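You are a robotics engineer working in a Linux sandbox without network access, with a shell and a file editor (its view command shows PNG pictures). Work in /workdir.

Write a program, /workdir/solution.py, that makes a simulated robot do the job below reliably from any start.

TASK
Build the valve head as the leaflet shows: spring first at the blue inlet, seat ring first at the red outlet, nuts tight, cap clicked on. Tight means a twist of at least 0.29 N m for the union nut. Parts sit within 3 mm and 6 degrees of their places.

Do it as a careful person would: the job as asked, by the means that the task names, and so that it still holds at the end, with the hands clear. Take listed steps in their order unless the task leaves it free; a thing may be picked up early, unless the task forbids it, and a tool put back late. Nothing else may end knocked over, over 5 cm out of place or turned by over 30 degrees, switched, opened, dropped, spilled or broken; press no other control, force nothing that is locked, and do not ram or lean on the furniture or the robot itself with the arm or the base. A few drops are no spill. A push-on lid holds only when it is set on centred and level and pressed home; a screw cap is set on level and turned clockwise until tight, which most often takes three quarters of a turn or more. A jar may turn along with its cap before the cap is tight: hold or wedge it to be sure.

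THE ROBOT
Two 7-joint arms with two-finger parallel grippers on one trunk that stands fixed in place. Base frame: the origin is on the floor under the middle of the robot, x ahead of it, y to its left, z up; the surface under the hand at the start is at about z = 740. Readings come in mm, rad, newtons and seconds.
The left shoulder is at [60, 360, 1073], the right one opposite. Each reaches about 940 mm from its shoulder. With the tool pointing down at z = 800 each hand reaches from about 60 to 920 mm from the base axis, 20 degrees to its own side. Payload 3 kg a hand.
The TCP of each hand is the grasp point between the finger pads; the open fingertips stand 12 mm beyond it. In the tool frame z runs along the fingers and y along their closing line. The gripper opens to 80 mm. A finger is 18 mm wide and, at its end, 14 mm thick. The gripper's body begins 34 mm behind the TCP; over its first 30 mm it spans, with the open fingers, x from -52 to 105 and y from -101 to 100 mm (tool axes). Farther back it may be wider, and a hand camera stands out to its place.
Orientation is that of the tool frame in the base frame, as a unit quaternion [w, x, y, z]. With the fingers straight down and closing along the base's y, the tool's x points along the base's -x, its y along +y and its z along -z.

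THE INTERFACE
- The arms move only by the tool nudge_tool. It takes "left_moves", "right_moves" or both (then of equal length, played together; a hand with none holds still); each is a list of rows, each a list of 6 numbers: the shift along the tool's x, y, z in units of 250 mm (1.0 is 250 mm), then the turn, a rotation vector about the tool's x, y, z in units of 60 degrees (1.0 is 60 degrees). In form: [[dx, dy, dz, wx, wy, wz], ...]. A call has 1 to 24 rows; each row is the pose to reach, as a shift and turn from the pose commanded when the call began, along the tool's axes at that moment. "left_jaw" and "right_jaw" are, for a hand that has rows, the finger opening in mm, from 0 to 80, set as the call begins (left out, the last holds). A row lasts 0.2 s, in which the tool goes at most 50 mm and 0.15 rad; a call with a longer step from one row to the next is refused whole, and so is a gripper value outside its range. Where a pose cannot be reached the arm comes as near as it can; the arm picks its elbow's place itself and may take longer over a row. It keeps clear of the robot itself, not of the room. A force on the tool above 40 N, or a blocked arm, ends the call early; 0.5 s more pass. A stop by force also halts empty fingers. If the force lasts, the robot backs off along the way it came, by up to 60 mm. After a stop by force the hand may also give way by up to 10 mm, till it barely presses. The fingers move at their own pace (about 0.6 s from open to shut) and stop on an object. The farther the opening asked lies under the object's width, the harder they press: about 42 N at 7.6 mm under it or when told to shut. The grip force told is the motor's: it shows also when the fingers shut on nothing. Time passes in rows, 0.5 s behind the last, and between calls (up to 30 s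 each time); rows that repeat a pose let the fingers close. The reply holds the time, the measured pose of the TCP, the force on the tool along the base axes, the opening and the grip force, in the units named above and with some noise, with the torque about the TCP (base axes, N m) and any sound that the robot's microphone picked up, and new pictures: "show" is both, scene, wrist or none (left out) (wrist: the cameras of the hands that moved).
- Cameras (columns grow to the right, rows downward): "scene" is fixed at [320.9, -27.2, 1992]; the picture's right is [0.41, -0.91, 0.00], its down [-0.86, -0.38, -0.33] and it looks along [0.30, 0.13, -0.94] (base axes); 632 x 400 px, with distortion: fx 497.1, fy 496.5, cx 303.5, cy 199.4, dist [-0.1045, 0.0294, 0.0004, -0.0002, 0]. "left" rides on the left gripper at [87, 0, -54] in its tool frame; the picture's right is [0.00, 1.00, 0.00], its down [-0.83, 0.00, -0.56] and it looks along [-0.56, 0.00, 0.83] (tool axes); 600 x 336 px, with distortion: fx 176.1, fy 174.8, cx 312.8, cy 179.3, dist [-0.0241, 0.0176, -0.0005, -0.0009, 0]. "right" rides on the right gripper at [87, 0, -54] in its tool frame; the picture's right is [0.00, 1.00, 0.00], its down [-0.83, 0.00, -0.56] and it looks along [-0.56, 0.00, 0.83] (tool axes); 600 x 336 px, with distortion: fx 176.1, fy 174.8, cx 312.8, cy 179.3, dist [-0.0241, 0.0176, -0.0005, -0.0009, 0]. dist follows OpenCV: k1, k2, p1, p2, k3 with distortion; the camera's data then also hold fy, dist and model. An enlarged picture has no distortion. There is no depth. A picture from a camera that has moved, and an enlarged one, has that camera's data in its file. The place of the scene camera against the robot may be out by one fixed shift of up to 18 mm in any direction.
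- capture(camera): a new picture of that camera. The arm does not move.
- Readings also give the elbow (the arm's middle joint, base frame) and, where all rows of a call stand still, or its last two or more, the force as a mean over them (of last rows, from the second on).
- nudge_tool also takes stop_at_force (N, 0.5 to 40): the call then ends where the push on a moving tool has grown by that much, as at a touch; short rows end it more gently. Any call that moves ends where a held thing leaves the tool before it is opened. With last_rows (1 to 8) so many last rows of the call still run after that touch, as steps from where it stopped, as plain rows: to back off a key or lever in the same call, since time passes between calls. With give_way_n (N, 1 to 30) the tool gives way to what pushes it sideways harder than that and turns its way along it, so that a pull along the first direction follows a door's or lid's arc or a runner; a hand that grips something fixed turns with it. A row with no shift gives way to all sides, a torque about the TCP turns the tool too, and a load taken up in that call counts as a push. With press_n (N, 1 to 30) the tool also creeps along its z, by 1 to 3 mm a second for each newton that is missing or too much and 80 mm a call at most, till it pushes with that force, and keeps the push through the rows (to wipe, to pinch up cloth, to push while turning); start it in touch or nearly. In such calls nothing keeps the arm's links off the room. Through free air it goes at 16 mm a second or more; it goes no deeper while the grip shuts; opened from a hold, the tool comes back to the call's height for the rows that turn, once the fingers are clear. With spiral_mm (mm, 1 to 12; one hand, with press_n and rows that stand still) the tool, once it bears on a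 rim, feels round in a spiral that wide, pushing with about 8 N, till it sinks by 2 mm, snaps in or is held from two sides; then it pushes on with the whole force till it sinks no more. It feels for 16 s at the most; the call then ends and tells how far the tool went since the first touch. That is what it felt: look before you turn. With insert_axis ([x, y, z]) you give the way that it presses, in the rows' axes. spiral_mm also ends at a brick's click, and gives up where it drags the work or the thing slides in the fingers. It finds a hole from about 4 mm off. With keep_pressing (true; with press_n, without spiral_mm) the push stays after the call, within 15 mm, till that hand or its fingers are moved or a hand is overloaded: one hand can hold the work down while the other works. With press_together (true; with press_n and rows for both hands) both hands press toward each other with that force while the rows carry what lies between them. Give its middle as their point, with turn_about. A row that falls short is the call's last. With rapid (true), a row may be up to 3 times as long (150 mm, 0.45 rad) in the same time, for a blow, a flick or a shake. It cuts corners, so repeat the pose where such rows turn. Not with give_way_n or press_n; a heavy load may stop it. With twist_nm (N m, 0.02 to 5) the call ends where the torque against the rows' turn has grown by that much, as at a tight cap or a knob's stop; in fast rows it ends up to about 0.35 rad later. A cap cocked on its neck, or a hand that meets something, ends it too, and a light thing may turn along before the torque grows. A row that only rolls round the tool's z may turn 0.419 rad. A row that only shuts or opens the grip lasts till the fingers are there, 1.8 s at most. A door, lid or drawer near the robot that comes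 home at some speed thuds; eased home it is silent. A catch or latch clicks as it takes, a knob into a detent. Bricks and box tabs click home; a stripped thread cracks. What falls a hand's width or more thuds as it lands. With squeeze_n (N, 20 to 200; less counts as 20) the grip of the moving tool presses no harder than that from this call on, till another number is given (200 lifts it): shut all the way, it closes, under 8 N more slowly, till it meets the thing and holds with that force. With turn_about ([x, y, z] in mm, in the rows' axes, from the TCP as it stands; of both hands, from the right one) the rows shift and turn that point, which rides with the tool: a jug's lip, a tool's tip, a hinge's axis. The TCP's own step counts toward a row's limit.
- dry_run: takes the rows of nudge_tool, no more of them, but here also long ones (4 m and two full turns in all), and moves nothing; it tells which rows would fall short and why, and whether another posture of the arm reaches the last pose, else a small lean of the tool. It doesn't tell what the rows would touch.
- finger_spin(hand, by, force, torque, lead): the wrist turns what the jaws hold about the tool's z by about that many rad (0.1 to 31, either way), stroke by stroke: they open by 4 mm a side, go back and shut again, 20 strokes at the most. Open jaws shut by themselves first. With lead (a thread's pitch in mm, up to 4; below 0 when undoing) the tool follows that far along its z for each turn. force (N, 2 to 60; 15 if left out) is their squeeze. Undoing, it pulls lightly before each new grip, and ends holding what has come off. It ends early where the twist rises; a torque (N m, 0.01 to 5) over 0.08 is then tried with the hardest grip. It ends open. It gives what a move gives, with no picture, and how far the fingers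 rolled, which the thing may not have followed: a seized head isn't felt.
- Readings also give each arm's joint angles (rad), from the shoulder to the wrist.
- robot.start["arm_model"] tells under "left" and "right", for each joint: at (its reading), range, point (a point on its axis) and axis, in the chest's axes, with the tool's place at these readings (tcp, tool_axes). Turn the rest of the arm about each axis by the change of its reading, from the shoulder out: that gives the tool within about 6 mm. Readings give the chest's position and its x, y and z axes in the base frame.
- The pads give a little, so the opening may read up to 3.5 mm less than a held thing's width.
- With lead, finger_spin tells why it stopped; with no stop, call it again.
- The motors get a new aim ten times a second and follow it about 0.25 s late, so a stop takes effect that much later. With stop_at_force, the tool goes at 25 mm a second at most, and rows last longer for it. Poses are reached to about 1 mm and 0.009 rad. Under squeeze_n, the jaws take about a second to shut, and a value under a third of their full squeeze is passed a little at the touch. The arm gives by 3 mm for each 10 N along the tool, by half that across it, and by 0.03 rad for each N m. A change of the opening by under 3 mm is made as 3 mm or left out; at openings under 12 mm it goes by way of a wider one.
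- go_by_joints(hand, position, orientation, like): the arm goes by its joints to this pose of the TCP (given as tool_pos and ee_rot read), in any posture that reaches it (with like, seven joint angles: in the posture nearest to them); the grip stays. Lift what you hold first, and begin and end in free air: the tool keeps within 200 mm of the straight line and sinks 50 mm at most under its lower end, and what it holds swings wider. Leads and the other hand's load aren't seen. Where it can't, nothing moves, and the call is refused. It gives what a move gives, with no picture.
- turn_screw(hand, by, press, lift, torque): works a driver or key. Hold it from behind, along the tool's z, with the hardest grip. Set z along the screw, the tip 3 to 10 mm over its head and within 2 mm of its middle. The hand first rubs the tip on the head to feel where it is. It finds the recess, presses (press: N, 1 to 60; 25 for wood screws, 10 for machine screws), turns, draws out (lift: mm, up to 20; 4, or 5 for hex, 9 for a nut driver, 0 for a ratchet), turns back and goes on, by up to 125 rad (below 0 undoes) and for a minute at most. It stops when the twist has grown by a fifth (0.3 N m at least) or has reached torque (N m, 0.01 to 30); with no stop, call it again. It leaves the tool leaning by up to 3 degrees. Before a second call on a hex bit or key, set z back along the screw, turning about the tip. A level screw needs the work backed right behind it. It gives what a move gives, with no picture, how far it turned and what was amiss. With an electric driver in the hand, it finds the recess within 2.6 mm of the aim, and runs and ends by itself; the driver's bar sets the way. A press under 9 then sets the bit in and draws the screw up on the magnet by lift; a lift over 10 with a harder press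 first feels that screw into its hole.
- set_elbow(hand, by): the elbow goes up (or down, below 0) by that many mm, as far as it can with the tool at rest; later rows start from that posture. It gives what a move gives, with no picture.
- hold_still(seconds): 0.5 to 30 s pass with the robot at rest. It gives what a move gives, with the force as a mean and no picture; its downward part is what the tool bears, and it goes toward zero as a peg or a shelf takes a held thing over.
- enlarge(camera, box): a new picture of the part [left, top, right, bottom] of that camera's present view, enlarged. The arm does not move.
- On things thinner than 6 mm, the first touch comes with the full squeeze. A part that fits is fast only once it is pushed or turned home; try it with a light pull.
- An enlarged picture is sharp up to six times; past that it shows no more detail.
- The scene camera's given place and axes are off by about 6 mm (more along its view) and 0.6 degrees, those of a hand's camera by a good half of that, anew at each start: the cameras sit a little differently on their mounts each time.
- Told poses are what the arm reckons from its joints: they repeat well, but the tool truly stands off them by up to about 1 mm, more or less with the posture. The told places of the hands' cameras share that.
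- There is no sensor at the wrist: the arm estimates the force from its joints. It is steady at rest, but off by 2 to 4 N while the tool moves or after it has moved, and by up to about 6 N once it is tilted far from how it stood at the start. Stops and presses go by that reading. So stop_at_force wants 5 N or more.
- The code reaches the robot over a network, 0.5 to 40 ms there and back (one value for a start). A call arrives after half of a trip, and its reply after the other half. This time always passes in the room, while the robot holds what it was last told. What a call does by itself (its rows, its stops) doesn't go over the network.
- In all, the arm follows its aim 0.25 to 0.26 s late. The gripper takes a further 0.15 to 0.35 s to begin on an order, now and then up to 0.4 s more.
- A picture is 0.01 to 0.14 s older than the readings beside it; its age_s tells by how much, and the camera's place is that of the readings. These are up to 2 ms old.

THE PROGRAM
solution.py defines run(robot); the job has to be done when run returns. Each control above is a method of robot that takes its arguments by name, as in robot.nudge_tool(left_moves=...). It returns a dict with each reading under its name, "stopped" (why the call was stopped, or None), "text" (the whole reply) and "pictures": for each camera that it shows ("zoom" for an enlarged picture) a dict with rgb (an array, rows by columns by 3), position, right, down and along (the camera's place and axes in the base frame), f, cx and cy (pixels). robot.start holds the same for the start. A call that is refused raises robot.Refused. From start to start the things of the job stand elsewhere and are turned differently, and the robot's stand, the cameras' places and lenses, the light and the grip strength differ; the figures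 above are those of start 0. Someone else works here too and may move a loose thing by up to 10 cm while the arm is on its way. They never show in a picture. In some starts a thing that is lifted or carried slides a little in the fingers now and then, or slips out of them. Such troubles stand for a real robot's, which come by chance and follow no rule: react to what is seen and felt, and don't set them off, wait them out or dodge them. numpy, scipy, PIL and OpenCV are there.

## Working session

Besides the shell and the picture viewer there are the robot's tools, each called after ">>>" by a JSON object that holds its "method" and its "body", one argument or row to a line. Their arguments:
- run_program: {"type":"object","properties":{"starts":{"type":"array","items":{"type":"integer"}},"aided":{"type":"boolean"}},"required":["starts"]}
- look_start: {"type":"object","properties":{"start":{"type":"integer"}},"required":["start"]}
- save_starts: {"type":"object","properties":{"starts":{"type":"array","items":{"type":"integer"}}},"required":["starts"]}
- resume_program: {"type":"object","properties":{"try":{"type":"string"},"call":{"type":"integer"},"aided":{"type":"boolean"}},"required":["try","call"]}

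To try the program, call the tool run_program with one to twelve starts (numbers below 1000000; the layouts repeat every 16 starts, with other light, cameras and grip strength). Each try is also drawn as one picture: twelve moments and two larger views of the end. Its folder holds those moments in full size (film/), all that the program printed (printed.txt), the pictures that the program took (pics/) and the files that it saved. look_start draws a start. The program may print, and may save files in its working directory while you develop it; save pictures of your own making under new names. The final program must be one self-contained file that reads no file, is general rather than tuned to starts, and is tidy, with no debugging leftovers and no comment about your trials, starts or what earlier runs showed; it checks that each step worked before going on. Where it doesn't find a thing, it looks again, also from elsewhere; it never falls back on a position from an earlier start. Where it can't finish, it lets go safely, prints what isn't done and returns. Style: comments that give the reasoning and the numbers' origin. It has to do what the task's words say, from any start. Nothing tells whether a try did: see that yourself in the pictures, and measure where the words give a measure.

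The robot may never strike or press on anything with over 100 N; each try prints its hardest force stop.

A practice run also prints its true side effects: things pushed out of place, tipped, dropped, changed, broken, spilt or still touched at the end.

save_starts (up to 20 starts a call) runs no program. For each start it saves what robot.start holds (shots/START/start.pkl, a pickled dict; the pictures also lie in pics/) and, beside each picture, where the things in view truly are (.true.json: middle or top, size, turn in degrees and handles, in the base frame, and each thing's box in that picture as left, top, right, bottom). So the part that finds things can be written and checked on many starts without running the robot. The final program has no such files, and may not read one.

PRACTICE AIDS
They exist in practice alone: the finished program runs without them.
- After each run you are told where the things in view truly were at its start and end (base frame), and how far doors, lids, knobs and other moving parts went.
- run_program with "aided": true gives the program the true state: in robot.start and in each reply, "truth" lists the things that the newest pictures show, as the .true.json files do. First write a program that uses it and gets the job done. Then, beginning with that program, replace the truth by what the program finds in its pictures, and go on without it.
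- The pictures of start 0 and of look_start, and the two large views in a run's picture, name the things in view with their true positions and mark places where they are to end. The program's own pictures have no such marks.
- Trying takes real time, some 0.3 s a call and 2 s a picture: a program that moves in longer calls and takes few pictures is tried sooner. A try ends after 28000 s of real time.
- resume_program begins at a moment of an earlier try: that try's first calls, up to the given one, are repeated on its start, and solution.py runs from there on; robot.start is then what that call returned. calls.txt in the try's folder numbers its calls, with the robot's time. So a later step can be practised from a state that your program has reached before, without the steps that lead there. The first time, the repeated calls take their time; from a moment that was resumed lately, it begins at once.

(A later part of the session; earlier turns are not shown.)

```bash
cd /workdir; sed -n 1,400p src/d_job.py
```

```text
# ---------------------------------------------------------------- the job

# The leaflet's steps, each with the height of the fitted part's middle over the bench (the port's
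# floor and the parts' heights added up). The outlet's nut goes on before the inlet's.
Step = collections.namedtuple("Step", "shape colour height")
STEPS = [Step(*step) for step in (
    (SPRING, "blue", 24.5), (RING, "red", 20), (BALL, "blue", 41), (BALL, "red", 33), (RING, "blue", 53),
    (SPRING, "red", 49), (GASKET, "blue", 62), (GASKET, "red", 62), (TAIL, "blue", 86.5), (NOZZLE, "red", 91),
    (NUT, "red", 67), (NUT, "blue", 67), (CAP, "red", 113))]

# tips: the fingertips' height over the part's foot; width: what the gripper reads on it; sink: how
# far the foot goes into the port (the cap: over the nozzle) before it is let go; slack: by how
# much it may stop short of that. The fingers can't follow into a port, so small parts are held
# high up and sunk till the tips reach the rim. The flanges and the nut come to rest 2 mm in.
# A gasket is squashed to 24 mm to get a hold on it, and springs back as it drops into its recess.
Hold = collections.namedtuple("Hold", "tips width sink slack")
HOLDS = {SPRING: Hold(11, 28.5, 10, 3), RING: Hold(8, 28.5, 8, 2.5), BALL: Hold(7, 20.5, 7, 3),
         GASKET: Hold(0, 24, 0, 2), TAIL: Hold(22, 19.8, 3, 3.8), NOZZLE: Hold(14, 18.2, 3, 3.8),
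         NUT: Hold(11, 53, 2.5, 4), CAP: Hold(6, 18.2, 12, 4)}

Grip = collections.namedtuple("Grip", "hand at axes gap")
PITCHES = 0, 10, -10, 15, -15, 20, -20, 25, -25, 32, -32, -40, -48      # a leaning hand reaches farther
LEANS = -48, 25         # the farthest pitches at which the hand can bring its fingertips to the mat
# What the fingertips sweep as they close on a gasket from 45 mm to 24, from the point between them.
STROKE = np.array(list(itertools.product(np.linspace(-9, 9, 13), np.r_[-36.5:-12:11j, 12:36.5:11j], [0])))


class Job:
    def __init__(self, robot):
        self.rig, self.bench = Rig(robot), Bench()
        self.hands = Hand(self.rig, "left"), Hand(self.rig, "right")
        self.hand = None            # the one at work; the other is parked
        self.main = self.hands[0]   # the one that reaches both ports
        self.steps = list(STEPS)    # those still to do
        self.ready = False          # whether the load sits in the fingers as the port needs it
        self.delivered = False      # whether this step's part may be in the port by now
        self.looks = 0              # how many surveys and hunts have been made
        self.trails = {}            # by shape: where a part was last seen before it went missing
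        self.mistaken = []          # what a survey has shown in this step that wasn't there
        self.bad_grips = []         # those that have failed in this step
        self.clearance = 10         # kept under the hand and its load on the way

    # ------------------------------------------------------------ getting about

    def use(self, hand):
        """Park the other arm beside the trunk, and bring this one over the bench."""
        if hand is not self.hand:
            self.park(self.hands[hand is self.hands[0]])
            self.hand = hand
            hand.sweep([(self.lookout(hand), DOWN)] * 2)
            if hand.mat is None:
                view = hand.look(level(hand.at) + UP * self.bench.top, 150)
                hand.mat = np.median(tint(view.rgb)[..., :2], axis=(0, 1))

    def lookout(self, hand):
        """A place over the near half of the bench, higher than anything that stands there."""
        return np.array([520.0, 160.0 * hand.sign, self.bench.top + 280])

    def park(self, hand):
        if hand is self.hand:
            self.travel(self.lookout(hand), DOWN)
        hand.sweep([(np.array([400.0, 340.0 * hand.sign - 40, self.bench.top + 300]), DOWN)])

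    def travel(self, at, axes, jaw=None):
        """Go there with room to spare all round, ending higher if need be.

        Someone may have moved a loose part by 100 mm since it was seen, so the hand keeps over
        it that far round. Where it would swing into a leaflet or a wall, it draws back before it turns.
        """
        hand, heights = self.hand, self.bench.heights(12, astray=90)
        outline, start, end = hand.outline(jaw), hand.aim, (at, axes)
        back = [(p + 130 * unit(level(self.lookout(hand) - p)), r) for p, r in (start, end)]
        best = None
        for route in ([start, end], [start, back[0], end], [start, back[1], end], [start, *back, end]):
            poses = [start] + [pose for leg in zip(route, route[1:]) for pose in hand.line(*leg, 20, 7)]
            floor = np.array([p[2] + self.clearance + self.bench.overlap(heights, p, r, outline) for p, r in poses])
            cost = max(floor.max(), start[0][2], at[2], self.bench.top + 165) + 10 * len(route)
            if best is None or cost < best[0]:
                best = cost, poses, floor
        _, poses, floor = best
        last = max(at[2], floor[-1])
        floor = ndimage.maximum_filter1d(floor, 3)
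        floor[[0, -1]] = np.maximum(floor[[0, -1]], [start[0][2], last])
        if hand.load:
            floor = ndimage.grey_closing(floor, 7, mode="nearest")
        else:
            floor = np.maximum(floor, [p[2] for p, _ in poses])
            floor = np.minimum(np.maximum.accumulate(floor), np.maximum.accumulate(floor[::-1])[::-1])
        way = [(level(p) + UP * z, r) for (p, r), z in zip(poses, floor)]
        # The arm lags by a quarter of a second; repeated poses keep it from cutting the corners.
        arrived = ((floor[0] < start[0][2] + 2 or hand.move(*way[0], step=25))
                   and hand.sweep([*way[1:], way[-1], *[(level(at) + UP * last, axes)] * 2]))
        self.check_grip()
        if not arrived:
            self.clearance += 30
            raise Mishap("the arm was stopped on its way")
        if jaw is not None:
            hand.open(jaw)

    def view(self, target, axes, distance, slant, radius):
        self.travel(viewpoint(target, axes, distance, slant), axes)
        return self.hand.look(target, radius)

    # ------------------------------------------------------------ getting to know the bench

    def survey(self):
        """Overlapping pictures of all that this arm can reach, the last row leaning to see farther.
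        Each survey is taken from places a little aside from those of the one before."""
        views, aside = [], 25 * (toward(100 * self.looks) - EX)
        self.looks += 1
        for row, (x, pitch) in enumerate(((440, 0), (570, 0), (700, 0), (810, 22))):
            for y in (360 if row else 310, 160, -30)[::(-1) ** row]:
                target = np.array([x, y * self.hand.sign, self.bench.top]) + aside
                views.append(self.view(target, posture(0, pitch), 346, 15, 150))
        self.bench.surveys[self.hand] = views
        self.bench.chart()
        return views

    def take_stock(self, views):
        self.bench.take_stock(views, [step.shape for step in self.steps], self.mistaken)

    def begin(self):
        """Find the body, calibrate the camera on it, touch it for its height, and list the parts."""
        bench = self.bench
        for hand in self.hands:
            self.use(hand)
            views = self.survey()
            if bench.find_body(views):
                break
        else:
            raise Mishap("the valve body is nowhere to be seen")
        port, sights = self.sight_port()
        self.calibrate(port, sights, 4.0)
        self.touch(port)
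        self.calibrate(port, sights, 0.15)
        for view in views:
            view.correct(hand.mount)
        bench.chart()
        bench.find_body(views)
        self.take_stock(views)
        self.main = next((hand for hand in self.hands if all(
            hand.reaches(stack[0].at + 45 * UP, posture(0)) for stack in bench.stacks.values())), hand)

    def landmark(self, stack):
        """What shows best where a port is: its rim, or the nut that covers that."""
        return next((thing for thing in stack if thing.shape is NUT), stack[0])

    def sight_port(self):
        """Pictures of the nearer port from all sides, from near and far, and with the tool leaning."""
        hand = self.hand
        mark = min(map(self.landmark, self.bench.stacks.values()), key=lambda thing: norm(thing.at - hand.shoulder))
        sights = []
        for yaw, pitch, distance, slant in ((0, 0, 230, 20), (0, 0, 130, 8), (70, 0, 140, 35), (0, 20, 150, 25),
                                            (0, -20, 150, 42), (-70, 0, 140, 35), (0, 0, 140, 35)):
            axes = posture(heading(mark.at - hand.shoulder) + yaw, pitch)
            if hand.reaches(viewpoint(mark.top, axes, distance, slant), axes):
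                sights.append(self.view(mark.top, axes, distance, slant, 42))
        return mark, sights

    def calibrate(self, mark, sights, height_doubt):
        """Find the camera's error on its mount that makes all the sights agree on the mark's top."""
        hand = self.hand
        for _ in range(2):
            seen = []
            for view in sights:
                view.correct(hand.mount)
                others, ray = self.bench.neighbours(mark), unit(mark.top - view.eye)
                match = refine(search(mark, [view], 14, others), [view], shifts(4 * ray), others)
                if match.score > 0.45:
                    seen.append((view, (match.top - view.eye) @ view.axes))
            if len(seen) < 4:
                raise Mishap("the port doesn't show well enough to calibrate the camera")

            def errors(x):
                # Doubts: the mount as told; a sight 0.25 mm across the ray and 1 mm along it.
                errors = [x[:3] / 3.5, x[3:6] / 0.35, [(x[8] - mark.top[2]) / height_doubt]]
                for view, own in seen:
                    view.correct(x[:6])
                    error = (x[6:] - view.eye) @ view.axes - own
                    errors.append((error - 0.75 * (error @ unit(own)) * unit(own)) / 0.25)
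                return np.concatenate(errors)

            x = least_squares(errors, np.r_[hand.mount, mark.top], loss="soft_l1", f_scale=2).x
            hand.mount, hand.calibrated = x[:6], True
            stack = next(stack for stack in self.bench.stacks.values() if mark in stack)
            self.bench.shift(stack, (x[6:] - mark.top) * [1, 1, height_doubt > 1])

    def touch(self, port):
        """Set both fingertips on the port's rim: a picture tells heights less well than that."""
        hand, axes = self.hand, self.hand.aim[1]
        self.travel(port.top + UP * (TIP + 10), axes, jaw=27)
        if hand.feel(port.top + UP * (TIP - 8), step=1.5, force=6):
            raise Mishap("the fingertips found no rim on the port")
        self.bench.top = hand.at[2] - TIP - PORT.height
        for stack in self.bench.stacks.values():
            stack[0].at[2] = self.bench.top + PORT.height / 2

    def employ(self, hand):
        """Take up work with that hand, calibrating its camera the first time."""
        self.use(hand)
        if not hand.calibrated:
            self.calibrate(*self.sight_port(), 0.15)

    def hunt(self, shape, near, reach):
        """Look at a place from three sides for a part that may have fallen over, or onto something."""
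        hand, target = self.hand, level(near) + UP * (self.bench.top + 20)
        self.looks += 1
        bearing = heading(target - hand.shoulder) + 25 * (self.looks % 3 - 1)
        poses = [(posture(bearing + yaw), 150 + 1.5 * reach, slant)
                 for yaw, slant in ((60, 25), (0, 2), (-60, 25), (0, 42), (-30, 42), (30, 42))]
        poses = [pose for pose in poses if hand.reaches(viewpoint(target, *pose), pose[0])][:3]
        views = [self.view(target, *pose, reach + 30) for pose in poses]
        thing = self.bench.identify(shape, target, reach, views) if len(views) > 1 else None
        if thing:
            upright = Thing(shape, level(thing.at) + UP * (self.bench.top + shape.height / 2))
            self.bench.note(upright if self.bench.stands(thing) else thing)
        return thing

    def locate(self, shape):
        """The nearest part of that shape. If none is listed, survey the bench again, then hunt where
        one went missing, round the body and at what else lies about; then the same with the other arm."""
        bench = self.bench
        for hand in (None, self.main, *self.hands[::-1], *self.hands[::-1]):
            if hand:
                self.employ(hand)
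                self.take_stock(self.survey())
                middle = np.mean([stack[0].at for stack in bench.stacks.values()], axis=0)
                trail = self.trails.get(shape, middle)
                strays = sorted(bench.strays(), key=lambda at: norm(at - trail))[:3]
                for near, reach in ((trail, 50), (middle, 80), *((at, 24) for at in strays)):
                    if bench.listed(shape) or self.hunt(shape, near, reach):
                        break
            if bench.listed(shape):
                return min(bench.listed(shape), key=lambda thing: norm(thing.at - self.hand.at))
        raise Failure(f"no {shape.name} is to be seen")

    def forget(self, shape, at):
        """A part has gone missing there: strike all of its shape off the list, so that they are sought anew."""
        self.trails[shape] = at
        self.bench.loose = [thing for thing in self.bench.loose if thing.shape is not shape]

    # ------------------------------------------------------------ picking up

    def grip_at(self, hand, thing, axes):
        """The grip with these axes, and a cost for what it lacks."""
        shape = thing.shape
        if shape is not GASKET or thing.tilt > 50:
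            gap = 2 * shape.radius + 9 if shape is GASKET else HOLDS[shape].width + 22
            if thing.tilt < 50:
                return Grip(hand, thing.foot + HOLDS[shape].tips * thing.axis - TIP * axes[:, 2], axes, gap), 0
            # One that has fallen over is taken round its middle (the nozzle where it is still
            # thick), or as little higher as keeps the fingertips off the ground.
            at = thing.foot + min(shape.height / 2, 23) * thing.axis
            swept = at + np.vstack([fingers(gap), fingers(HOLDS[shape].width)]) @ axes.T
            rise = max((self.bench.ground(swept, 3) - swept[:, 2]).max() + 1.5, 0)
            return Grip(hand, at + rise * UP, axes, gap), 3 * max(rise - 7, 0) ** 2
        # A gasket is 4 mm thick, and pops out from under fingertips that take in less than 3 of them
        # on its lower side. Rails and cups stand in their way, so places a little aside are tried too.
        aside = np.array(list(itertools.product(range(-7, 8), range(-4, 5, 2), [0])))
        tips = thing.at + aside @ axes.T
        swept = tips[:, None] + STROKE @ axes.T
        droop = shape.radius * abs(thing.axis @ axes[:, 1])
        depth = np.minimum((swept[..., 2] - self.bench.ground(swept, 1.2)).min(1) - 0.4, droop + 3)
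        tips -= depth[:, None] * UP
        costs = (6 * np.maximum(droop + 2.5 - depth, 0) ** 2 + 1.5 * droop + 0.7 * abs(aside[:, 1])
                 + (((thing.at - tips) @ axes[:, 0]) / 4) ** 4)
        return Grip(hand, tips[costs.argmin()] - TIP * axes[:, 2], axes, 45), costs.min()

    def plan(self, thing):
        """The best grip: within reach, with room round the hand, and if it can be, ready to insert."""
        bench = self.bench
        solid = [bench.heights(margin, 0, thing) for margin in (2, 6, 10, 16)]
        unknown = bench.heights(6, 70, thing)
        options = []
        shares = (1,) if thing.tilt > 50 else (0, 0.6, 1) if thing.tilt > 3 else (0,)
        for hand, pitch, yaw, share in itertools.product(self.hands, PITCHES, range(-180, 180, 10), shares):
            # If the part leans, the closing line leans with it, as far as there is room for that.
            axes, y = posture(yaw, pitch), toward(yaw + 90)
            axes = turn_onto(y, unit(y - share * thing.axis * (thing.axis @ y))) @ axes
            at = thing.at - 8 * axes[:, 2]
            if hand.reaches(at, axes) and hand.reaches(at + 70 * UP, axes) and abs(axes[2, 1]) < 0.6:
                direct = pitch == share == 0 and hand is self.main and thing.tilt < 6
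                cost = 8 * (not direct) + 8 * (hand is not self.main) + 7 * (hand is not self.hand)
                cost += 0.2 * angle(axes[:, 2], -UP) + 0.012 * norm(turn_of(axes @ hand.axes.T))
                cost += 0.006 * abs(hand.split(at, axes)[0])
                cost += 6 * sum(norm(turn_of(axes @ bad.axes.T)) < 25 for bad in self.bad_grips)
                # The tilt that is left when the hand has leant as far as it can to stand the part up.
                left = min(angle(posture(0, lean) @ axes.T @ thing.axis, UP) for lean in (*LEANS, 0))
                cost += 0.7 * max(left - 24, 0)
                options.append((cost, hand, axes))
        best = np.inf, None
        for cost, hand, axes in sorted(options, key=lambda option: option[0]):
            if cost >= best[0]:
                break
            grip, lack = self.grip_at(hand, thing, axes)
            outline = np.vstack([HULL, fingers(grip.gap)]) - UP
            met = [bench.overlap(heights, grip.at, axes, outline) > 0 for heights in (*solid, unknown)]
            eye = grip.at + 55 * UP + axes @ CAMERA
            hidden = bench.overlap(solid[1], thing.at, np.eye(3), np.linspace(0, eye - thing.at, 30)[3:]) > 0
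            cost += lack + np.dot(met, (np.inf if met[0] else 0, 12, 4, 2, 3)) + 5 * hidden
            best = min(best, (cost, grip), key=lambda option: option[0])
        if best[1] is None:
            raise Mishap(f"there is no room to take the {thing.shape.name}")
        return best[1]

    def examine(self, thing):
        """Look at a loose part from close by and put its place right."""
        hand, bench, shape, others = self.hand, self.bench, thing.shape, self.bench.neighbours(thing)
        views = [hand.look(thing.at, thing.extent[0] + 22)]
        if shape is not GASKET and bench.stands(thing):
            match = refine(search(thing, views, 14, others), views, (), others)
        else:
            # It may lean on something, at a height that only a second look from the side can tell.
            guesses = [thing] + [Thing(shape, thing.at, axes) for axes in lies(shape)[:7] if shape is GASKET]
            match = max((search(guess, views, 14, others) for guess in guesses), key=lambda match: match.score)
            leans = turns(*6 * match.axes.T[:2]) * (shape is not BALL)
            freedoms = leans + shifts(4 * unit(match.at - views[0].eye))
            match = refine(match, views, freedoms, others)
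            if match.score > 0.4:
                at, axes = hand.aim
                poses = [(at - back * unit(level(at - hand.shoulder)), turn(UP * yaw) @ axes)
                         for back in (25, 45, 65) for yaw in (-50, 50)]
                self.travel(*next((pose for pose in poses if hand.reaches(*pose)), poses[-1]))
                views.append(hand.look(match.at, match.extent[0] + 22))
                match = refine(match, views, freedoms, others)
            if shape is GASKET:
                # Where that has it within 2 mm of resting on something, it does rest there.
                underside = match.placed(np.vstack([circle(r, -2, 48)[0] for r in (12.5, 15, 17.5)]))
                afloat = (underside[:, 2] - bench.ground(underside, 0)).min()
                if abs(afloat) < 2:
                    match.at[2] -= afloat
                    match = refine(match, views, turns(EX, EY), others)
        if match.score < (0.45 if thing.tilt < 50 else 0.35) or colour_share(match, views[0], others) < 0.25:
            self.bad_grips.append(Grip(hand, *hand.aim, hand.gap))
            bench.loose.remove(thing)
            if not self.hunt(shape, thing.at, 24):
                self.forget(shape, thing.at)
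                self.mistaken.append(thing)
            raise Mishap(f"the {shape.name} is not where and as it was thought to be")
        thing.at, thing.axes = match.at, match.axes

    def pick(self, shape):
        thing = self.locate(shape)
        grip = self.plan(thing)
        for _ in range(3):
            self.employ(grip.hand)
            self.travel(grip.at + 55 * UP, grip.axes, jaw=grip.gap)
            self.examine(thing)
            before, grip = grip, self.plan(thing)
            if grip.hand is before.hand:
                break
        hand, bench = self.hand, self.bench
        if shape is GASKET or norm(turn_of(grip.axes @ before.axes.T)) > 1 or norm(grip.at - before.at) > 8:
            # Look once more from this very posture, in which the arm's small errors cancel.
            self.travel(grip.at + 40 * UP, grip.axes, jaw=grip.gap)
            view, others = hand.look(thing.at, thing.extent[0] + 22), bench.neighbours(thing)
            match = refine(search(thing, [view], 4, others), [view], (), others)
            thing.at, thing.axes = match.at, match.axes
            if shape is GASKET and bench.rack and RACK.relief(bench.rack.own(thing.at), 25) > 0:
                bench.rack = refine(bench.rack, [view], (), [thing])
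            grip = self.grip_at(hand, thing, grip.axes)[0]
        self.bad_grips.append(grip)
        hand.move(level(grip.at) + UP * hand.aim[0][2], grip.axes)
        if hand.feel(grip.at + 10 * UP, step=5):
            hand.settle(grip.at + 10 * UP, grip.axes, 0.6 if shape is GASKET else 1.0)
            if hand.feel(grip.at, step=2, force=6) and shape is GASKET:
                hand.settle(grip.at, grip.axes, 0.5)
        if hand.at[2] - grip.at[2] > (1.9 if shape is GASKET else 3):
            self.forget(shape, thing.at)
            raise Mishap(f"the fingers met something above the {shape.name}")
        self.close_on(thing, grip)
        self.bad_grips.pop()

    def squash(self, grip):
        """Close on a gasket, which takes 3 N. If it takes more, a finger has met the rack: then try
        a little higher. With a cup or a rail's end in its hole, the gasket can't give at all, and
        gives suddenly once it is lifted off that; so it is drawn aside as it comes off, and let go."""
        hand = self.hand
        for _ in range(3):
            at = hand.at
            hand.play([hand.aim] * 2, trust=0, jaw=HOLDS[GASKET].width, squeeze_n=20)
            if hand.read("grip_force") < 6 and norm(hand.at - at) < 1.5:
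                return
            if abs(hand.gap - 34.8) < 1:
                steps = ((0, 5), (0, 8), (12, 12), (30, 14), (40, 14))
                hand.play([(hand.aim[0] - back * EX + up * UP, grip.axes) for back, up in steps])
                hand.open(grip.gap)
                self.forget(GASKET, hand.at)
                raise Mishap("the gasket had to be unhooked from the rack")
            hand.open(grip.gap)
            hand.settle(at + 0.9 * UP, grip.axes, 0.4)
        raise Mishap("the rack is in the way of the fingers")

    def close_on(self, thing, grip):
        """Shut the fingers, and note how the part sits in them while its height is still known."""
        hand, shape, others = self.hand, thing.shape, self.bench.neighbours(thing)
        if shape is GASKET:
            self.squash(grip)
```

```bash
cd /workdir; sed -n 400,760p src/d_job.py
```

```text
            self.squash(grip)
        else:
            hand.shut(20)
        if abs(hand.gap - HOLDS[shape].width) > 2.2 or hand.read("grip_force") < 1:
            hand.open(grip.gap)
            raise Mishap(f"the fingers did not close on the {shape.name} as they should")
        self.bench.loose.remove(thing)
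        # The fingers centre it and square it up along their closing line.
        y = hand.axes[:, 1]
        at, axis = thing.at + y * ((hand.at - thing.at) @ y), unit(thing.axis - y * (thing.axis @ y))
        view = hand.look(at, thing.extent[0] + 12)
        if shape is GASKET:
            held, freedoms = Thing(OVAL, at, np.c_[np.cross(y, axis), y, axis]), turns(5 * y)
        else:
            held, freedoms = Thing(shape, at, turn_onto(thing.axis, axis) @ thing.axes), ()
        hand.held = refine(search(held, [view], 3, others), [view], freedoms, others)
        hand.load_gap = hand.gap
        self.ready = (hand is self.main and angle(hand.axes[:, 2], -UP) < 2 and hand.held.tilt < 6
                      and (shape is GASKET or self.bench.stands(thing)))

    def check_grip(self):
        """Notice a part that has slipped out. Close to its port, it may well have fallen in."""
        hand = self.hand
        if hand.load and (hand.gap < hand.load_gap - 2.5 or hand.read("grip_force") < 0.8):
            step, hand.load = self.steps[0], None
            self.forget(step.shape, hand.at)
            self.delivered = norm(level(hand.at - self.due(step).at)) < 50
            raise Mishap(f"the {step.shape.name} slipped out of the fingers")

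    def check_load(self):
        """See how the part sits in the fingers now. One picture can't tell a slide along the
        fingers from one across them, so a part that has slid is no longer ready for the port."""
        hand, held = self.hand, self.hand.held
        view = hand.look(held.at, held.extent[0] + 14)
        y = hand.axes[:, 1]
        plane = unit(np.cross(y, held.at - view.eye)), 0.3 * y
        freedoms = turns(5 * y) * (held.shape is not BALL)
        match = refine(search(held, [view], 7, plane=plane, spun=False), [view], freedoms, plane=plane)
        lean = angle(match.axis, -hand.axes[:, 2]) - 5 * (held.shape in (SPRING, OVAL))     # these show it less well
        if abs((match.at - held.at) @ plane[0]) > (3 if held.shape is BALL else 1.1) or lean > 3.5:
            hand.held, self.ready = match, False
        else:
            hand.held = Thing(held.shape, held.at + y * ((match.at - held.at) @ y) / 2, held.axes)

    def rise(self, axes):
        """How high the TCP is when the load rests on the mat, or the fingertips are just off it."""
        load = self.hand.load
        lowest = Thing(load.shape, axes @ load.at, axes @ load.axes)
        return max(lowest.extent[1] - lowest.at[2], 1.2 - (fingers(60) @ axes[2]).min())

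    def set_down(self):
        """Stand the load upright on free mat, where the main hand can take it from straight above.

        One that had fallen over is turned up as far as the hand can lean, and tips the last 35
        degrees by itself. If that isn't enough, it is laid where the hand can lean both ways."""
        hand, bench, shape = self.hand, self.bench, self.steps[0].shape
        self.travel(hand.aim[0] + 15 * UP, hand.aim[1])
        self.check_load()
        tilts = {pitch: angle(posture(0, pitch) @ hand.load.axis, UP) for pitch in range(-52, 36)
                 if self.rise(posture(0, pitch)) + (HULL @ posture(0, pitch)[2]).min() > 1.5}
        upright = min(tilts.values()) < 35
        pitch = min(tilts, key=lambda pitch: abs(tilts[pitch] - 95 * (not upright)))
        room = ndimage.distance_transform_edt((bench.heights(0) <= bench.top + 1) & ~bench.edge) * bench.CELL
        ports = np.mean([stack[0].at for stack in bench.stacks.values()], axis=0)
        # Nearer is better, but not at the cost of room for the fingers and, by the ports, the hand.
        costs = (bench.distance(hand.at) + 6 * np.maximum(55 - room, 0) + 6 * np.maximum(140 - bench.distance(ports), 0)
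                 + 1e4 * ((bench.distance(self.main.shoulder) > 740) | (room < 30)))
        heights, outline = bench.heights(8, 0), np.vstack([HULL, fingers(60)])
        yaws = sorted(range(-180, 180, 10), key=lambda yaw: -toward(yaw + 90) @ hand.axes[:, 1])
        for _ in range(150):
            spot = np.r_[bench.places.reshape(-1, 2)[costs.argmin()], bench.top]
            costs[bench.distance(spot) < 20] = np.inf
            for yaw in yaws:
                axes = posture(yaw, pitch)
                at = spot - level(axes @ hand.load.at) + self.rise(axes) * UP
                poses = [(at, axes)] + [(spot + 17 * UP, posture(yaw, lean)) for lean in LEANS if not upright]
                if all(hand.reaches(*pose) and bench.overlap(heights, *pose, outline) < 1 for pose in poses):
                    self.travel(at + 40 * UP, axes)
                    if not self.vacant(spot, hand.held.extent[0] + 12):
                        costs[bench.distance(spot) < 60] = np.inf
                        break
                    hand.feel(at + 6 * UP, step=5)
                    hand.feel(at - 0.3 * UP, step=3, force=6)
                    self.check_grip()
                    laid = Thing(shape, hand.held.at, hand.held.axes)
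                    self.release()
                    bench.note(Thing(shape, level(laid.foot) + UP * (bench.top + shape.height / 2)) if upright else laid)
                    return
        raise Mishap("there is no free place on the mat")

    def vacant(self, spot, radius):
        """Whether a fresh picture shows bare mat round the spot."""
        view = self.hand.look(spot, radius + 10)
        points = np.vstack([spot + circle(r, 0, 30)[0] for r in np.arange(3, radius, 4)])
        points = points[view.unhidden(points, [self.hand.held])]
        return len(points) == 0 or view.sample(view.paint("mat"), points[None]).mean() > 0.8

    def release(self):
        hand = self.hand
        gap = 46 if hand.load.shape is OVAL else hand.gap + 9
        hand.load = None
        hand.open(gap)
        hand.move(hand.aim[0] + 14 * UP, step=5)

    # ------------------------------------------------------------ fitting

    def window(self, colour):
        """The yaws, clockwise, at which the gripper's bar stays 30 degrees clear of the other port:
        if they are within reach, those with the camera on the side away from it."""
        port, other = (self.bench.stacks[c][0].at for c in sorted(self.bench.stacks, key=lambda c: c != colour))
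        return max(([yaw for yaw in heading(other - port) + flip + np.arange(60, -61, -10)
                     if self.main.reaches(port + 50 * UP, posture(yaw))] for flip in (0, 180)),
                   key=lambda yaws: min(len(yaws), 11))

    def align(self, colour):
        """Put the port's place right from a picture, and return the point where the next part enters."""
        stack = self.bench.stacks[colour]
        mark = self.landmark(stack)
        view = self.hand.look(mark.top, 45)
        others = self.bench.neighbours(mark) + [self.hand.held] * bool(self.hand.load)
        match = refine(search(mark, [view], 14, others), [view], (), others)
        if match.score < 0.45:
            self.bench.find_body(self.survey())
            raise Mishap(f"the {colour} port is no longer where it was")
        self.bench.shift(stack, match.at - mark.at)
        if not (self.hand.load and self.hand.load.shape is CAP):
            return stack[0].top
        nozzle = next(thing for thing in stack if thing.shape is NOZZLE)
        return refine(nozzle, [view], turns(EX, EY), [mark, self.hand.held]).top

    def insert(self, shape, colour):
        """Sink the load into the port; it is let go only if it went in."""
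        hand, stack, yaws = self.hand, self.bench.stacks[colour], self.window(colour)
        axes = posture(yaws[0] if shape is NUT else yaws[len(yaws) // 2])
        highest = max(thing.top[2] for thing in stack)

        def tcp(foot):
            return foot - axes @ hand.load.foot

        def check():
            self.check_grip()
            self.check_load()
            if not self.ready:
                raise Mishap(f"the {shape.name} has slid in the fingers")

        self.travel(tcp(level(stack[0].at) + UP * max(stack[0].top[2] + 42, highest + 22)), axes)
        check()
        mouth = self.align(colour)
        above = tcp(level(mouth) + UP * (highest + 3))
        goal = tcp(mouth - UP * HOLDS[shape].sink)
        goal[2] = max(goal[2], stack[0].top[2] + TIP + 0.3)
        hand.move(level(above) + UP * hand.aim[0][2], axes)
        if hand.feel(above, step=5):
            hand.settle(above, axes)
            check()
            self.delivered = True
            if shape is NUT and hand.feel(tcp(mouth + 3 * UP), step=3):
                hand.settle(tcp(mouth + 3 * UP), axes)
            # A chamfer may stop the first push while it draws the part to the middle.
            for _ in range(2):
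                if hand.at[2] - goal[2] > 0.8:
                    hand.feel(level(hand.aim[0]) + UP * goal[2], step=2, force=6, trust=0)
        self.check_grip()
        if hand.at[2] - goal[2] > HOLDS[shape].slack:
            raise Mishap(f"the {shape.name} did not go into the {colour} port")
        if shape is GASKET:
            hand.settle(goal, axes)
        self.release()

    def screw(self, colour):
        """Run the nut down in strokes, then tighten it in small steps with the twist read at rest.

        The thread (2 mm pitch) runs freely for three turns, and the twist then grows by about
        0.045 N m a degree. The reading is off by up to 0.2 N m, so when it shows the nut tight,
        6 degrees more make sure of that. Bearing down keeps the body from turning along.
        """
        hand, yaws, turned, slowly = self.hand, self.window(colour), 0.0, False
        # Any lower, and the gripper's bar would stand on the nozzle.
        at = self.bench.stacks[colour][0].top + UP * 19.6
        self.travel(at + 40 * UP, posture(yaws[0]), jaw=64)
        hand.feel(at)
        while turned < 5.5 * 360:
            yaw = yaws[0]
            hand.move(at, posture(yaw), jaw=64)
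            hand.settle(at, posture(yaw), 0.6)
            hand.shut(60)
            if abs(hand.gap - HOLDS[NUT].width) > 2.5:
                raise Mishap(f"the fingers did not close on the {colour} nut")
            middle, tight = hand.aim[0], False
            while yaw > yaws[-1] + 1 and not tight:
                slowly |= turned + yaw - yaws[-1] > 2.75 * 360
                step = 10 if slowly else yaw - yaws[-1]
                yaw, turned = yaw - step, turned + step
                if slowly:
                    hand.move(middle - 4 * UP, posture(yaw), turn_step=3, trust=0)
                    if hand.read("torque")[2] > 0.35:
                        hand.move(middle - 4 * UP, posture(yaw - 6), turn_step=2, trust=0)
                        yaw, tight = yaw - 6, hand.read("torque")[2] > 0.35
                elif not hand.move(middle - UP * step / 180, posture(yaw), trust=0, twist_nm=0.5):
                    slowly = True
                    break
            hand.move(hand.at, hand.axes, trust=0)      # ease off before the fingers open
            hand.open(64)
            if tight:
                hand.move(at + 40 * UP, step=10)
                return
        raise Mishap(f"the {colour} nut does not get tight")

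    def click(self, cap):
        """Press the cap home with the shut fingertips; it takes about 11 N, and the arm gives 0.4 mm a newton."""
        hand, axes = self.hand, self.hand.aim[1]
        self.travel(cap.top + UP * (TIP + 12), axes)
        hand.open(0)
        hand.feel(cap.top + UP * (TIP - 3), step=2, force=6)
        at = hand.at
        for depth in (7, 10, 13):
            hand.move(at - UP * depth, step=1.5, trust=0)
            if "snap" in self.rig.heard:
                break
        hand.move(at + UP * 15, step=4, trust=0)
        if "snap" not in self.rig.heard:
            raise Mishap("the cap did not click")

    def due(self, step):
        """The part where the leaflet wants it."""
        return Thing(step.shape, level(self.bench.stacks[step.colour][0].at) + UP * (self.bench.top + step.height))

    def inspect(self, step, raised=(0,), turned=0):
        """The part as a picture shows it at its place, or by one of the `raised` heights over that.
        The port's place is put right from the same picture. Parts in the port are seen from above."""
        stack, yaws = self.bench.stacks[step.colour], self.window(step.colour)
        inside = self.due(step).top[2] < stack[0].top[2]
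        poses = [(posture(yaws[len(yaws) // 2] + turned + more), 125, 4 if inside else 30)
                 for more in (0, 45, -45, 90, -90, 135, -135, 180)]
        target = stack[0].top if inside else self.due(step).at
        pose = next((p for p in poses if self.hand.reaches(viewpoint(target, *p), p[0])), poses[0])
        view = self.view(target, *pose, 38)
        if inside:
            port = refine(search(stack[0], [view], 4), [view])
            self.bench.shift(stack, (port.at - stack[0].at) * (port.score > 0.45))
        freedoms = [] if inside else shifts(2 * UP) + turns(3 * EX, 3 * EY)
        matches = [search(Thing(step.shape, self.due(step).at + UP * height), [view], 5, stack) for height in raised]
        return max((refine(match, [view], freedoms, stack) for match in matches),
                   key=lambda match: match.score - 0.004 * match.at[2])

    def prod(self, step):
        """Push down a spring or ring that hangs in the bore, with one finger in and one outside.
        The finger widens toward its root, and fits down to 22 mm under the rim."""
        port, yaws = self.bench.stacks[step.colour][0], self.window(step.colour)
        axes = posture(yaws[len(yaws) // 2])
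        over = port.top + 19.5 * axes[:, 1] + UP * (TIP + 5)
        self.travel(over + 10 * UP, axes, jaw=22)
        self.hand.settle(over, axes)
        self.hand.feel(level(over) + UP * (TIP + max(self.due(step).top[2], port.top[2] - 22)), step=3)
        self.hand.move(over, step=5)

    def centre(self, gasket, colour):
        """Push a gasket that rides on the rim into its recess, by closing to its width just over the rim."""
        hand, port = self.hand, self.bench.stacks[colour][0]
        at = port.top + UP * (TIP + 0.8)
        options = [posture(yaw) for yaw in range(-180, 180, 10) if hand.reaches(at, posture(yaw))]
        axes = max(options, key=lambda axes: abs(axes[:, 1] @ (gasket.at - port.at)))
        self.travel(at + 10 * UP, axes, jaw=56)
        hand.feel(at, step=2)
        hand.settle(at, axes)
        hand.open(34)
        hand.open(46)
        hand.move(at + 14 * UP, step=5)

    def confirm(self, step):
        """See that the part lies in the port as it should, and help it there if it doesn't."""
        shape, colour, _ = step
        port = self.bench.stacks[colour][0]
        raised = {SPRING: (0, 10, 20, 30, 40), RING: (0, 10, 20, 30, 40), NUT: (0, 6)}.get(shape, (0,))
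        raised = [height for height in raised if self.due(step).foot[2] + height < port.top[2] + 2 or not height]
        for turned in (0, 60, -60, 0):
            seen = self.inspect(step, raised, turned)
            off = seen.at - self.due(step).at
            if seen.score < 0.4:
                continue
            if shape in (SPRING, RING) and off[2] > 15:
                self.prod(step)
            elif shape is GASKET and norm(off) > 1.2:
                self.centre(seen, colour)
            elif shape.colour not in ("metal", "yellow") or (seen.tilt < 3 and norm(level(seen.foot - port.at)) < 2.2):
                return
        self.delivered = False
        if seen.score > 0.4 and shape in (TAIL, NOZZLE, NUT, CAP):
            self.bench.note(seen)
            raise Mishap(f"the {shape.name} sits askew on the {colour} port")
        if seen.score > 0.4:
            raise Failure(f"the {shape.name} is stuck in the {colour} port")
        self.forget(shape, port.top)
        raise Mishap(f"the {shape.name} is not in the {colour} port")

    def fit(self, step):
        """One step of the leaflet, with fresh attempts for as long as they may help."""
        shape, colour, _ = step
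        self.bad_grips, self.mistaken, self.rig.heard, self.clearance, self.delivered = [], [], "", 10, False
        for _ in range(24):
            try:
                if not (self.hand.load or self.delivered):
                    self.pick(shape)
                if self.hand.load:
                    self.delivered = False
                    if not self.ready:
                        self.set_down()
                        continue
                    self.insert(shape, colour)
                self.confirm(step)
                if shape is NUT:
                    self.screw(colour)
                    if self.inspect(step, (0, 6)).at[2] > self.due(step).at[2] + 3:
                        raise Failure(f"the {colour} nut has jammed on its way down")
                if shape is CAP:
                    self.click(self.due(step))
                    self.confirm(step)
                self.bench.stacks[colour].append(self.due(step))
                return
            except Mishap as mishap:
                print(f"Trying again: {mishap}.")
        raise Failure(f"the {shape.name} could not be fitted to the {colour} port")

    def attempt(self, action, times):
        """Do that, trying again after a mishap; False if it never went well."""
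        for _ in range(times):
            try:
                action()
                return True
            except Mishap as mishap:
                print(f"Trying again: {mishap}.")
        return False

    def withdraw(self):
        """Put down what is still held, and take the hand away."""
        if self.hand.load:
            self.set_down()
        self.park(self.hand)

    def run(self):
        try:
            if not self.attempt(self.begin, 3):
                raise Failure("the work could not be begun")
            while self.steps:
                self.fit(self.steps[0])
                self.steps.pop(0)
            print("The valve head is built.")
        except Failure as failure:
            print(f"Giving up: {failure}. Not done:",
                  ", ".join(f"{shape.name} at the {colour} port" for shape, colour, _ in self.steps))
        self.attempt(self.withdraw, 3)


def run(robot):
    Job(robot).run()
```

```bash
cd /workdir; cat src/z_debug.py; cat dev/x6.py; cat dev/e.py; cat dev/c.sh; cat dev/ctx.sh
```

```text
# ================= DEV ONLY =================
import pickle, time, traceback, builtins
_log=open('log.txt','w'); _T0=time.time(); _tiles=[]; _rec=[]; _job=None; _ctx=['']
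def dbg(*a):
    _log.write(' '.join(str(x) for x in a)+'\n'); _log.flush()
def print(*a):
    dbg('PRINT',*a); builtins.print(*a)
def _r(x,n=1): return np.round(np.asarray(x,float),n).tolist()
_NM={'spring':'valve spring','ball':'valve ball','seat ring':'seat ring','gasket':'red gasket','hose tail':'barbed hose tail','nozzle':'filling nozzle','union nut':'union nut','cap':'nozzle cap','port':'valve head body'}
_truth=[]; _seen={}; _elb=[0]
_call=Rig.call
def _mycall(self,name,**k):
    t=time.time(); r=_call(self,name,**k)
    if r.get('truth') and name=='enlarge':
        _truth[:]=r['truth']
        for t in _truth:
            if t['name'] in _NM.values() and t['name']!='valve ball' and 8<t['tilt']<172:
                k=(t['name'],tuple(t['centre']))
                if k not in _seen: dbg('  TILTED',k,t['tilt'])
                _seen[k]=1
    if name=='go_by_joints':
        s=k['hand']; ex=[l[:110] for l in r['text'].split('\n') if not l.startswith(('left','right','chest','clock','stops so far','truth','hardest'))]
        dbg(f"    mv tuck t={r['clock']:.1f} p={r[s+'_tool_pos']} el {_r(r[s+'_elbow'],0)} {ex or ''}")
    if 'left_elbow' in r: _elb[0]=max(_elb[0],r['left_elbow'][1])
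    if name=='nudge_tool':
        s='left' if 'left_moves' in k else 'right'
        ex=[l[:110] for l in r['text'].split('\n') if not l.startswith(('left','right','chest','clock','stops so far','truth','hardest'))]
        o={a:b for a,b in k.items() if 'moves' not in a}
        dbg(f"    mv {s[0]} t={r['clock']:.1f} n={len(k[s+'_moves'])} {o or ''} p={r[s+'_tool_pos']} gap {r[s+'_finger_gap']}/{r[s+'_grip_force']} F {r[s+'_ft_force']} Tz {r[s+'_torque'][2]} el {_r(r[s+'_elbow'],0)} {ex or ''}")
    _mycall.n+=1
    return r
_mycall.n=0
Rig.call=_mycall
def _draw(v,t,others,size=300):
    half=t.shape.radius+10+t.shape.height/6
    c=v.pixel(t.at); k=size/(2*half*v.scale(t.at))
    M=np.array([[k,0,size/2-k*c[0]],[0,k,size/2-k*c[1]]]); im=cv2.warpAffine(v.rgb,M,(size,size),flags=cv2.INTER_CUBIC)
    for _,pts,_ in Matcher(t,[v],others).seen:
        for u in v.pixel(pts+t.at): cv2.circle(im,tuple(np.round((M@np.r_[u,1])*16).astype(int)),14,(255,0,255),-1,cv2.LINE_AA,4)
    return im
_refine=refine
def refine(thing,views,freedoms=(),others=(),plane=(EX,EY)):
    m=_refine(thing,views,freedoms,others,plane)
    if m.shape is RACK:
        dbg(f"  rack {_r(m.at)} yaw {heading(m.axes[:,0]):.1f} score {m.score:.2f}"); return m
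    tr=[t for t in _truth if t['name']==_NM[m.shape.name]]
    if _ctx[-1]=='hunt':
        dbg(f"  try {_r(m.at)} tilt {m.tilt:.1f} score {m.score:.2f} col {[round(colour_share(m,v,others),2) for v in views]}"); return m
    tr=min(tr,key=lambda t:norm(m.at-t['centre'])) if tr else None
    cs=colour_share(m,views[-1],others)
    dbg(f"  fit#{len(_tiles)} [{_ctx[-1]}] {m.shape.name} at {_r(m.at)} tilt {m.tilt:.1f} score {m.score:.2f} col {cs:.2f}", f"| err {_r(m.at-tr['centre'])} tilt {tr['tilt']}" if tr and m.shape is not PORT else '')
    im=_draw(views[-1],m,others); cv2.putText(im,f"{len(_tiles)} {_ctx[-1]} {m.score:.2f}",(3,14),0,0.5,(255,255,0),1); _tiles.append(im)
    v=views[-1]
    _rec.append(dict(ctx=_ctx[-1],shape=m.shape.name,start=(thing.at,thing.axes),end=(m.at,m.axes,m.score),others=[(o.shape.name,o.at.copy(),o.axes) for o in others],truth=tr,
        view=dict(rgb=cv2.imencode('.png',v.rgb)[1],f=v.f,middle=v.middle,eye=v.eye,axes=v.axes,told=v.told,mat=v.mat,fingers=(v.fingers.shape.gap,v.fingers.at,v.fingers.axes))))
    return m
def _nm(x): return x if isinstance(x,str) else f'{x.shape.name} {x.colour}' if isinstance(x,Step) else getattr(x,'name',None)
def _wrap(name,post=None):
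    f=getattr(Job,name)
    def g(self,*a,**k):
        _ctx.append(name)
        if name not in('check_load','align','calibrate'): dbg(f"> {name} {[_nm(x) for x in a if _nm(x)]} call {_mycall.n} real {time.time()-_T0:.0f}")
        try: r=f(self,*a,**k)
        finally: _ctx.pop()
        if post: post(self,r,*a)
        return r
    setattr(Job,name,g)
def _stock(self,*a): dbg('  loose',[(t.shape.name,_r(t.at,0),round(t.score,2)) for t in self.bench.loose]); dbg('  ports',{c:_r(s[0].at) for c,s in self.bench.stacks.items()},'top',self.bench.top)
for _n,_p in dict(begin=_stock,survey=None,calibrate=lambda s,r,m,*a:dbg('  mount',_r(s.hand.mount,2),'mark',_r(m.top,2)),touch=lambda s,r,*a:dbg('  top',s.bench.top),locate=None,
    plan=lambda s,g,t:dbg('  grip',g.hand.side,_r(g.at),'yaw',round(heading(-g.axes[:,0])),'pitch',round(np.degrees(np.arcsin(-g.axes[2,0]))),'lack %.1f'%s.grip_at(g.hand,t,g.axes)[1]),examine=None,pick=None,
    close_on=lambda s,r,*a:dbg('  load',_r(s.hand.load.at,2),'gap',s.hand.gap),check_load=lambda s,r:dbg('  load',_r(s.hand.load.at,2),s.ready),hunt=lambda s,r,*a:dbg('  hunt',_r(a[1],0),a[2],'->',r and (_r(r.at),round(r.tilt),round(r.score,2)),'truth',[(t['centre'],t['tilt']) for t in _truth if t['name']==_NM[a[0].name]]),set_down=None,align=None,insert=None,screw=None,click=None,inspect=None,confirm=None,prod=None,centre=None,fit=None).items(): _wrap(_n,_p)
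_identify=Bench.identify; _hunts=[]
def _ident(self,shape,near,reach,views):
    t=time.process_time(); r=_identify(self,shape,near,reach,views); dbg('  identify cpu %.1f'%(time.process_time()-t))
    _hunts.append(dict(shape=shape.name,near=near,reach=reach,truth=list(_truth),top=self.top,rack=self.rack and (self.rack.at,self.rack.axes),
        loose=[(o.shape.name,o.at.copy(),o.axes) for o in self.loose],stacks={c:[(o.shape.name,o.at.copy(),o.axes) for o in s] for c,s in self.stacks.items()},
        views=[dict(rgb=cv2.imencode('.png',v.rgb)[1],f=v.f,middle=v.middle,eye=v.eye,axes=v.axes,told=v.told,mat=v.mat,fingers=(v.fingers.shape.gap,v.fingers.at,v.fingers.axes)) for v in views]))
    return r
Bench.identify=_ident
def _save():
    pickle.dump(_hunts,open('hunts.pkl','wb'))
    n=len(_tiles); cols=6
    for k in range(0,n,36):
        T=_tiles[k:k+36]; T=T+[np.zeros_like(T[0])]*(-len(T)%cols)
        cv2.imwrite(f'sheet{k//36}.jpg',np.vstack([np.hstack(T[i:i+cols]) for i in range(0,len(T),cols)])[...,::-1])
    pickle.dump(_rec,open('rec.pkl','wb'))
    if _job:
        b=_job.bench; h=b.heights(0)-b.top
        cv2.imwrite('map.png',np.clip(h*2,0,255).astype(np.uint8)[::-1,::-1])
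def run(robot):
    global _job
    _job=Job(robot)
    try: _job.run()
    except Exception: print(traceback.format_exc()[-1500:])
    finally:
        try:
            if _truth and not _job.steps:
                h=_job.hand; c=np.mean([s[0].top for s in _job.bench.stacks.values()],axis=0); _job.view(c,posture(0),250,10,100)
                builtins.print('FINAL',[(t['name'][-6:],int(t['centre'][2]),t['tilt']) for t in _truth if norm(level(c-t['centre']))<60]); _job.park(h)
        except Exception as e: print(e)
        _save(); dbg('elbow max',_elb[0],'calls',_mycall.n,'real',time.time()-_T0,'cpu',time.process_time())


# drop experiment: let parts fall (over the body, or tilted over the mat) and recover them
def run(robot):
    global _job
    _job=j=Job(robot); rng=np.random.default_rng(int(abs(robot.start['left_tool_pos'][0])*10)+SEED)
    def ready(shape):
        for _ in range(12):
            try:
                if not j.hand.load: j.pick(shape)
                if j.ready: return True
                j.set_down()
            except Mishap as m: print(' M:',m)
        return False
    try:
        j.begin()
        for shape in SHAPES(rng):
            j.steps.sort(key=lambda s:s.shape is not shape); j.bad_grips=[]; j.mistaken=[]; j.clearance=10
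            if not ready(shape): print('could not pick',shape.name); break
            j.mistaken=j.bench.listed(shape)
            h=j.hand; a,b=(s[0].top for s in j.bench.stacks.values()); mode=rng.random()<OVER_BODY
            if mode:
                for _ in range(100):
                    c=(a+b)/2+unit(b-a)*rng.uniform(-80,80)+np.cross(UP,unit(b-a))*rng.uniform(-36,36)
                    if min(norm(c-a),norm(c-b))>16: break
                ax=posture(0); j.travel(c+UP*30-ax@h.load.foot,ax)
            else:
                j.set_down(); t=j.bench.loose[-1]; j.mistaken=j.bench.listed(shape)[:-1]; j.bench.loose=[o for o in j.bench.loose if o.shape is not shape or o is t]
                ready(shape)
                ax=next(p for p in (posture(y,-70) for y in rng.permutation(np.arange(-180,180,10))) if h.reaches(level(t.at)+UP*830,p) and p[:,2]@unit(level(t.at-h.shoulder))>-0.2)
                j.travel(level(t.at)+UP*800,ax)
            h.play([h.aim]*3,jaw=h.gap+20); h.load=None; j.forget(shape,h.at)
            j.view(level(h.at)+UP*760,posture(0),300,10,150)
            print('DROP',shape.name,'body' if mode else 'mat',_r(h.at,0),[(t['centre'],t['tilt']) for t in _truth if t['name']==_NM[shape.name] and not any(norm(o.at-t['centre'])<8 for o in j.mistaken)])
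            n=_mycall.n
            try: ok=ready(shape)
            except Failure as f: ok=False; print(' F:',f)
            print(' ->',ok,_mycall.n-n,'calls')
            if j.hand.load: j.set_down()
            if not ok: j.steps=[s for s in j.steps if s.shape is not shape]; j.bench.loose=[o for o in j.bench.loose if o.shape is not shape]
    except Exception: print(traceback.format_exc()[-1200:])
    _save()
SEED=0; OVER_BODY=0.5
def SHAPES(rng): return [[NOZZLE,TAIL,CAP,SPRING,RING,NUT,GASKET][i] for i in rng.permutation(7)[:5]]
def edit(path):
    global S, P
    P=path; S=open(path).read()
def sub(a,b):
    global S
    assert S.count(a)==1,(S.count(a),a)
    S=S.replace(a,b); open(P,'w').write(S)
def cut(a,b,new):
    global S
    assert S.count(a)==1,(S.count(a),a)
    i=S.index(a); j=S.index(b,i); S=S[:i]+new+S[j:]; open(P,'w').write(S)
c () 
{ 
    sed -n "$2,$3p" runs/$1/log.txt | sed 's/ el \[[^]]*\]//; s/ real [0-9]*//; s/stopped in row/row/; s/ (left hand)//; s/the force on the tool changed by.*/FORCE/; s/{.stop_at_force.: [0-9.]*}/feel/; s/^ *//' | cut -c1-165
}
#!/bin/bash
# ctx.sh run pattern before after [nth]
n=$(grep -n "$2" runs/$1/log.txt | sed -n "${5:-1}p" | cut -d: -f1)
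sed -n "$((n-$3)),$((n+$4))p" runs/$1/log.txt | sed 's/ el \[[^]]*\]//; s/ real [0-9]*//; s/stopped in row/row/; s/ (left hand)//; s/the force on the tool changed by.*/FORCE/; s/{.stop_at_force.: [0-9.]*}/feel/; s/^ *//' | cut -c1-175
```

```bash
cd /workdir; ls runs | tail -22; grep -n "p=\[[^,]*, [^,]*, 10[0-9][0-9]" runs/031_start14/log.txt | cut -c1-150 | tail -12
```

```text
026_start9
027_start14
028_start14
029_start11
030_start11
031_start0
031_start1
031_start11
031_start13
031_start14
031_start15
031_start4
031_start5
031_start8
031_start9
032_start5
033_start1
033_start2
033_start3
033_start4
033_start5
033_start9
31:    mv l t=45.1 n=4  p=[697.2, -30.2, 1020.1] gap 80.0/0.0 F [-0.1, -1.4, 0.1] Tz -0.05 el [287.0, 218.0, 1259.0] 
656:    mv l t=565.0 n=6  p=[670.6, 511.5, 1045.7] gap 17.5/16.1 F [1.9, -0.1, -2.4] Tz -0.2 el [173.0, 377.0, 1379.0] 
1120:    mv l t=1162.6 n=6  p=[519.8, 160.1, 1020.7] gap 0.0/2.5 F [0.1, -0.9, 0.3] Tz -0.26 el [114.0, 339.0, 1394.0] 
1121:    mv tuck t=1163.4 p=[519.8, 160.1, 1020.6] el [114.0, 339.0, 1394.0] 
1122:    mv l t=1165.1 n=6  p=[399.7, 299.9, 1040.6] gap 0.0/2.8 F [0.5, -1.3, -0.3] Tz -0.02 el [-45.0, 418.0, 1377.0] 
1123:    mv tuck t=1166.1 p=[399.8, 299.9, 1040.8] el [-48.0, 400.0, 1379.0] 
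1124:    mv l t=1168.4 n=9  p=[550.1, 215.4, 1020.0] gap 0.0/2.7 F [-0.6, -0.5, -1.2] Tz -0.21 el [125.0, 342.0, 1393.0] 
1128:    mv l t=1175.1 n=9  p=[537.9, 157.2, 1018.1] gap 0.0/3.0 F [0.0, -1.0, -0.8] Tz -0.14 el [129.0, 332.0, 1391.0] 
1129:    mv tuck t=1176.1 p=[538.1, 157.3, 1018.5] el [130.0, 331.0, 1391.0] 
1130:    mv l t=1177.4 n=4  p=[520.0, 159.9, 1020.6] gap 0.0/3.5 F [0.0, -0.8, 0.2] Tz -0.19 el [115.0, 339.0, 1394.0] 
1131:    mv tuck t=1178.4 p=[520.1, 159.8, 1020.6] el [113.0, 336.0, 1394.0] 
1132:    mv l t=1180.1 n=6  p=[399.2, 300.3, 1040.1] gap 0.0/2.8 F [0.8, 0.5, 0.2] Tz -0.22 el [-50.0, 393.0, 1379.0] 
```

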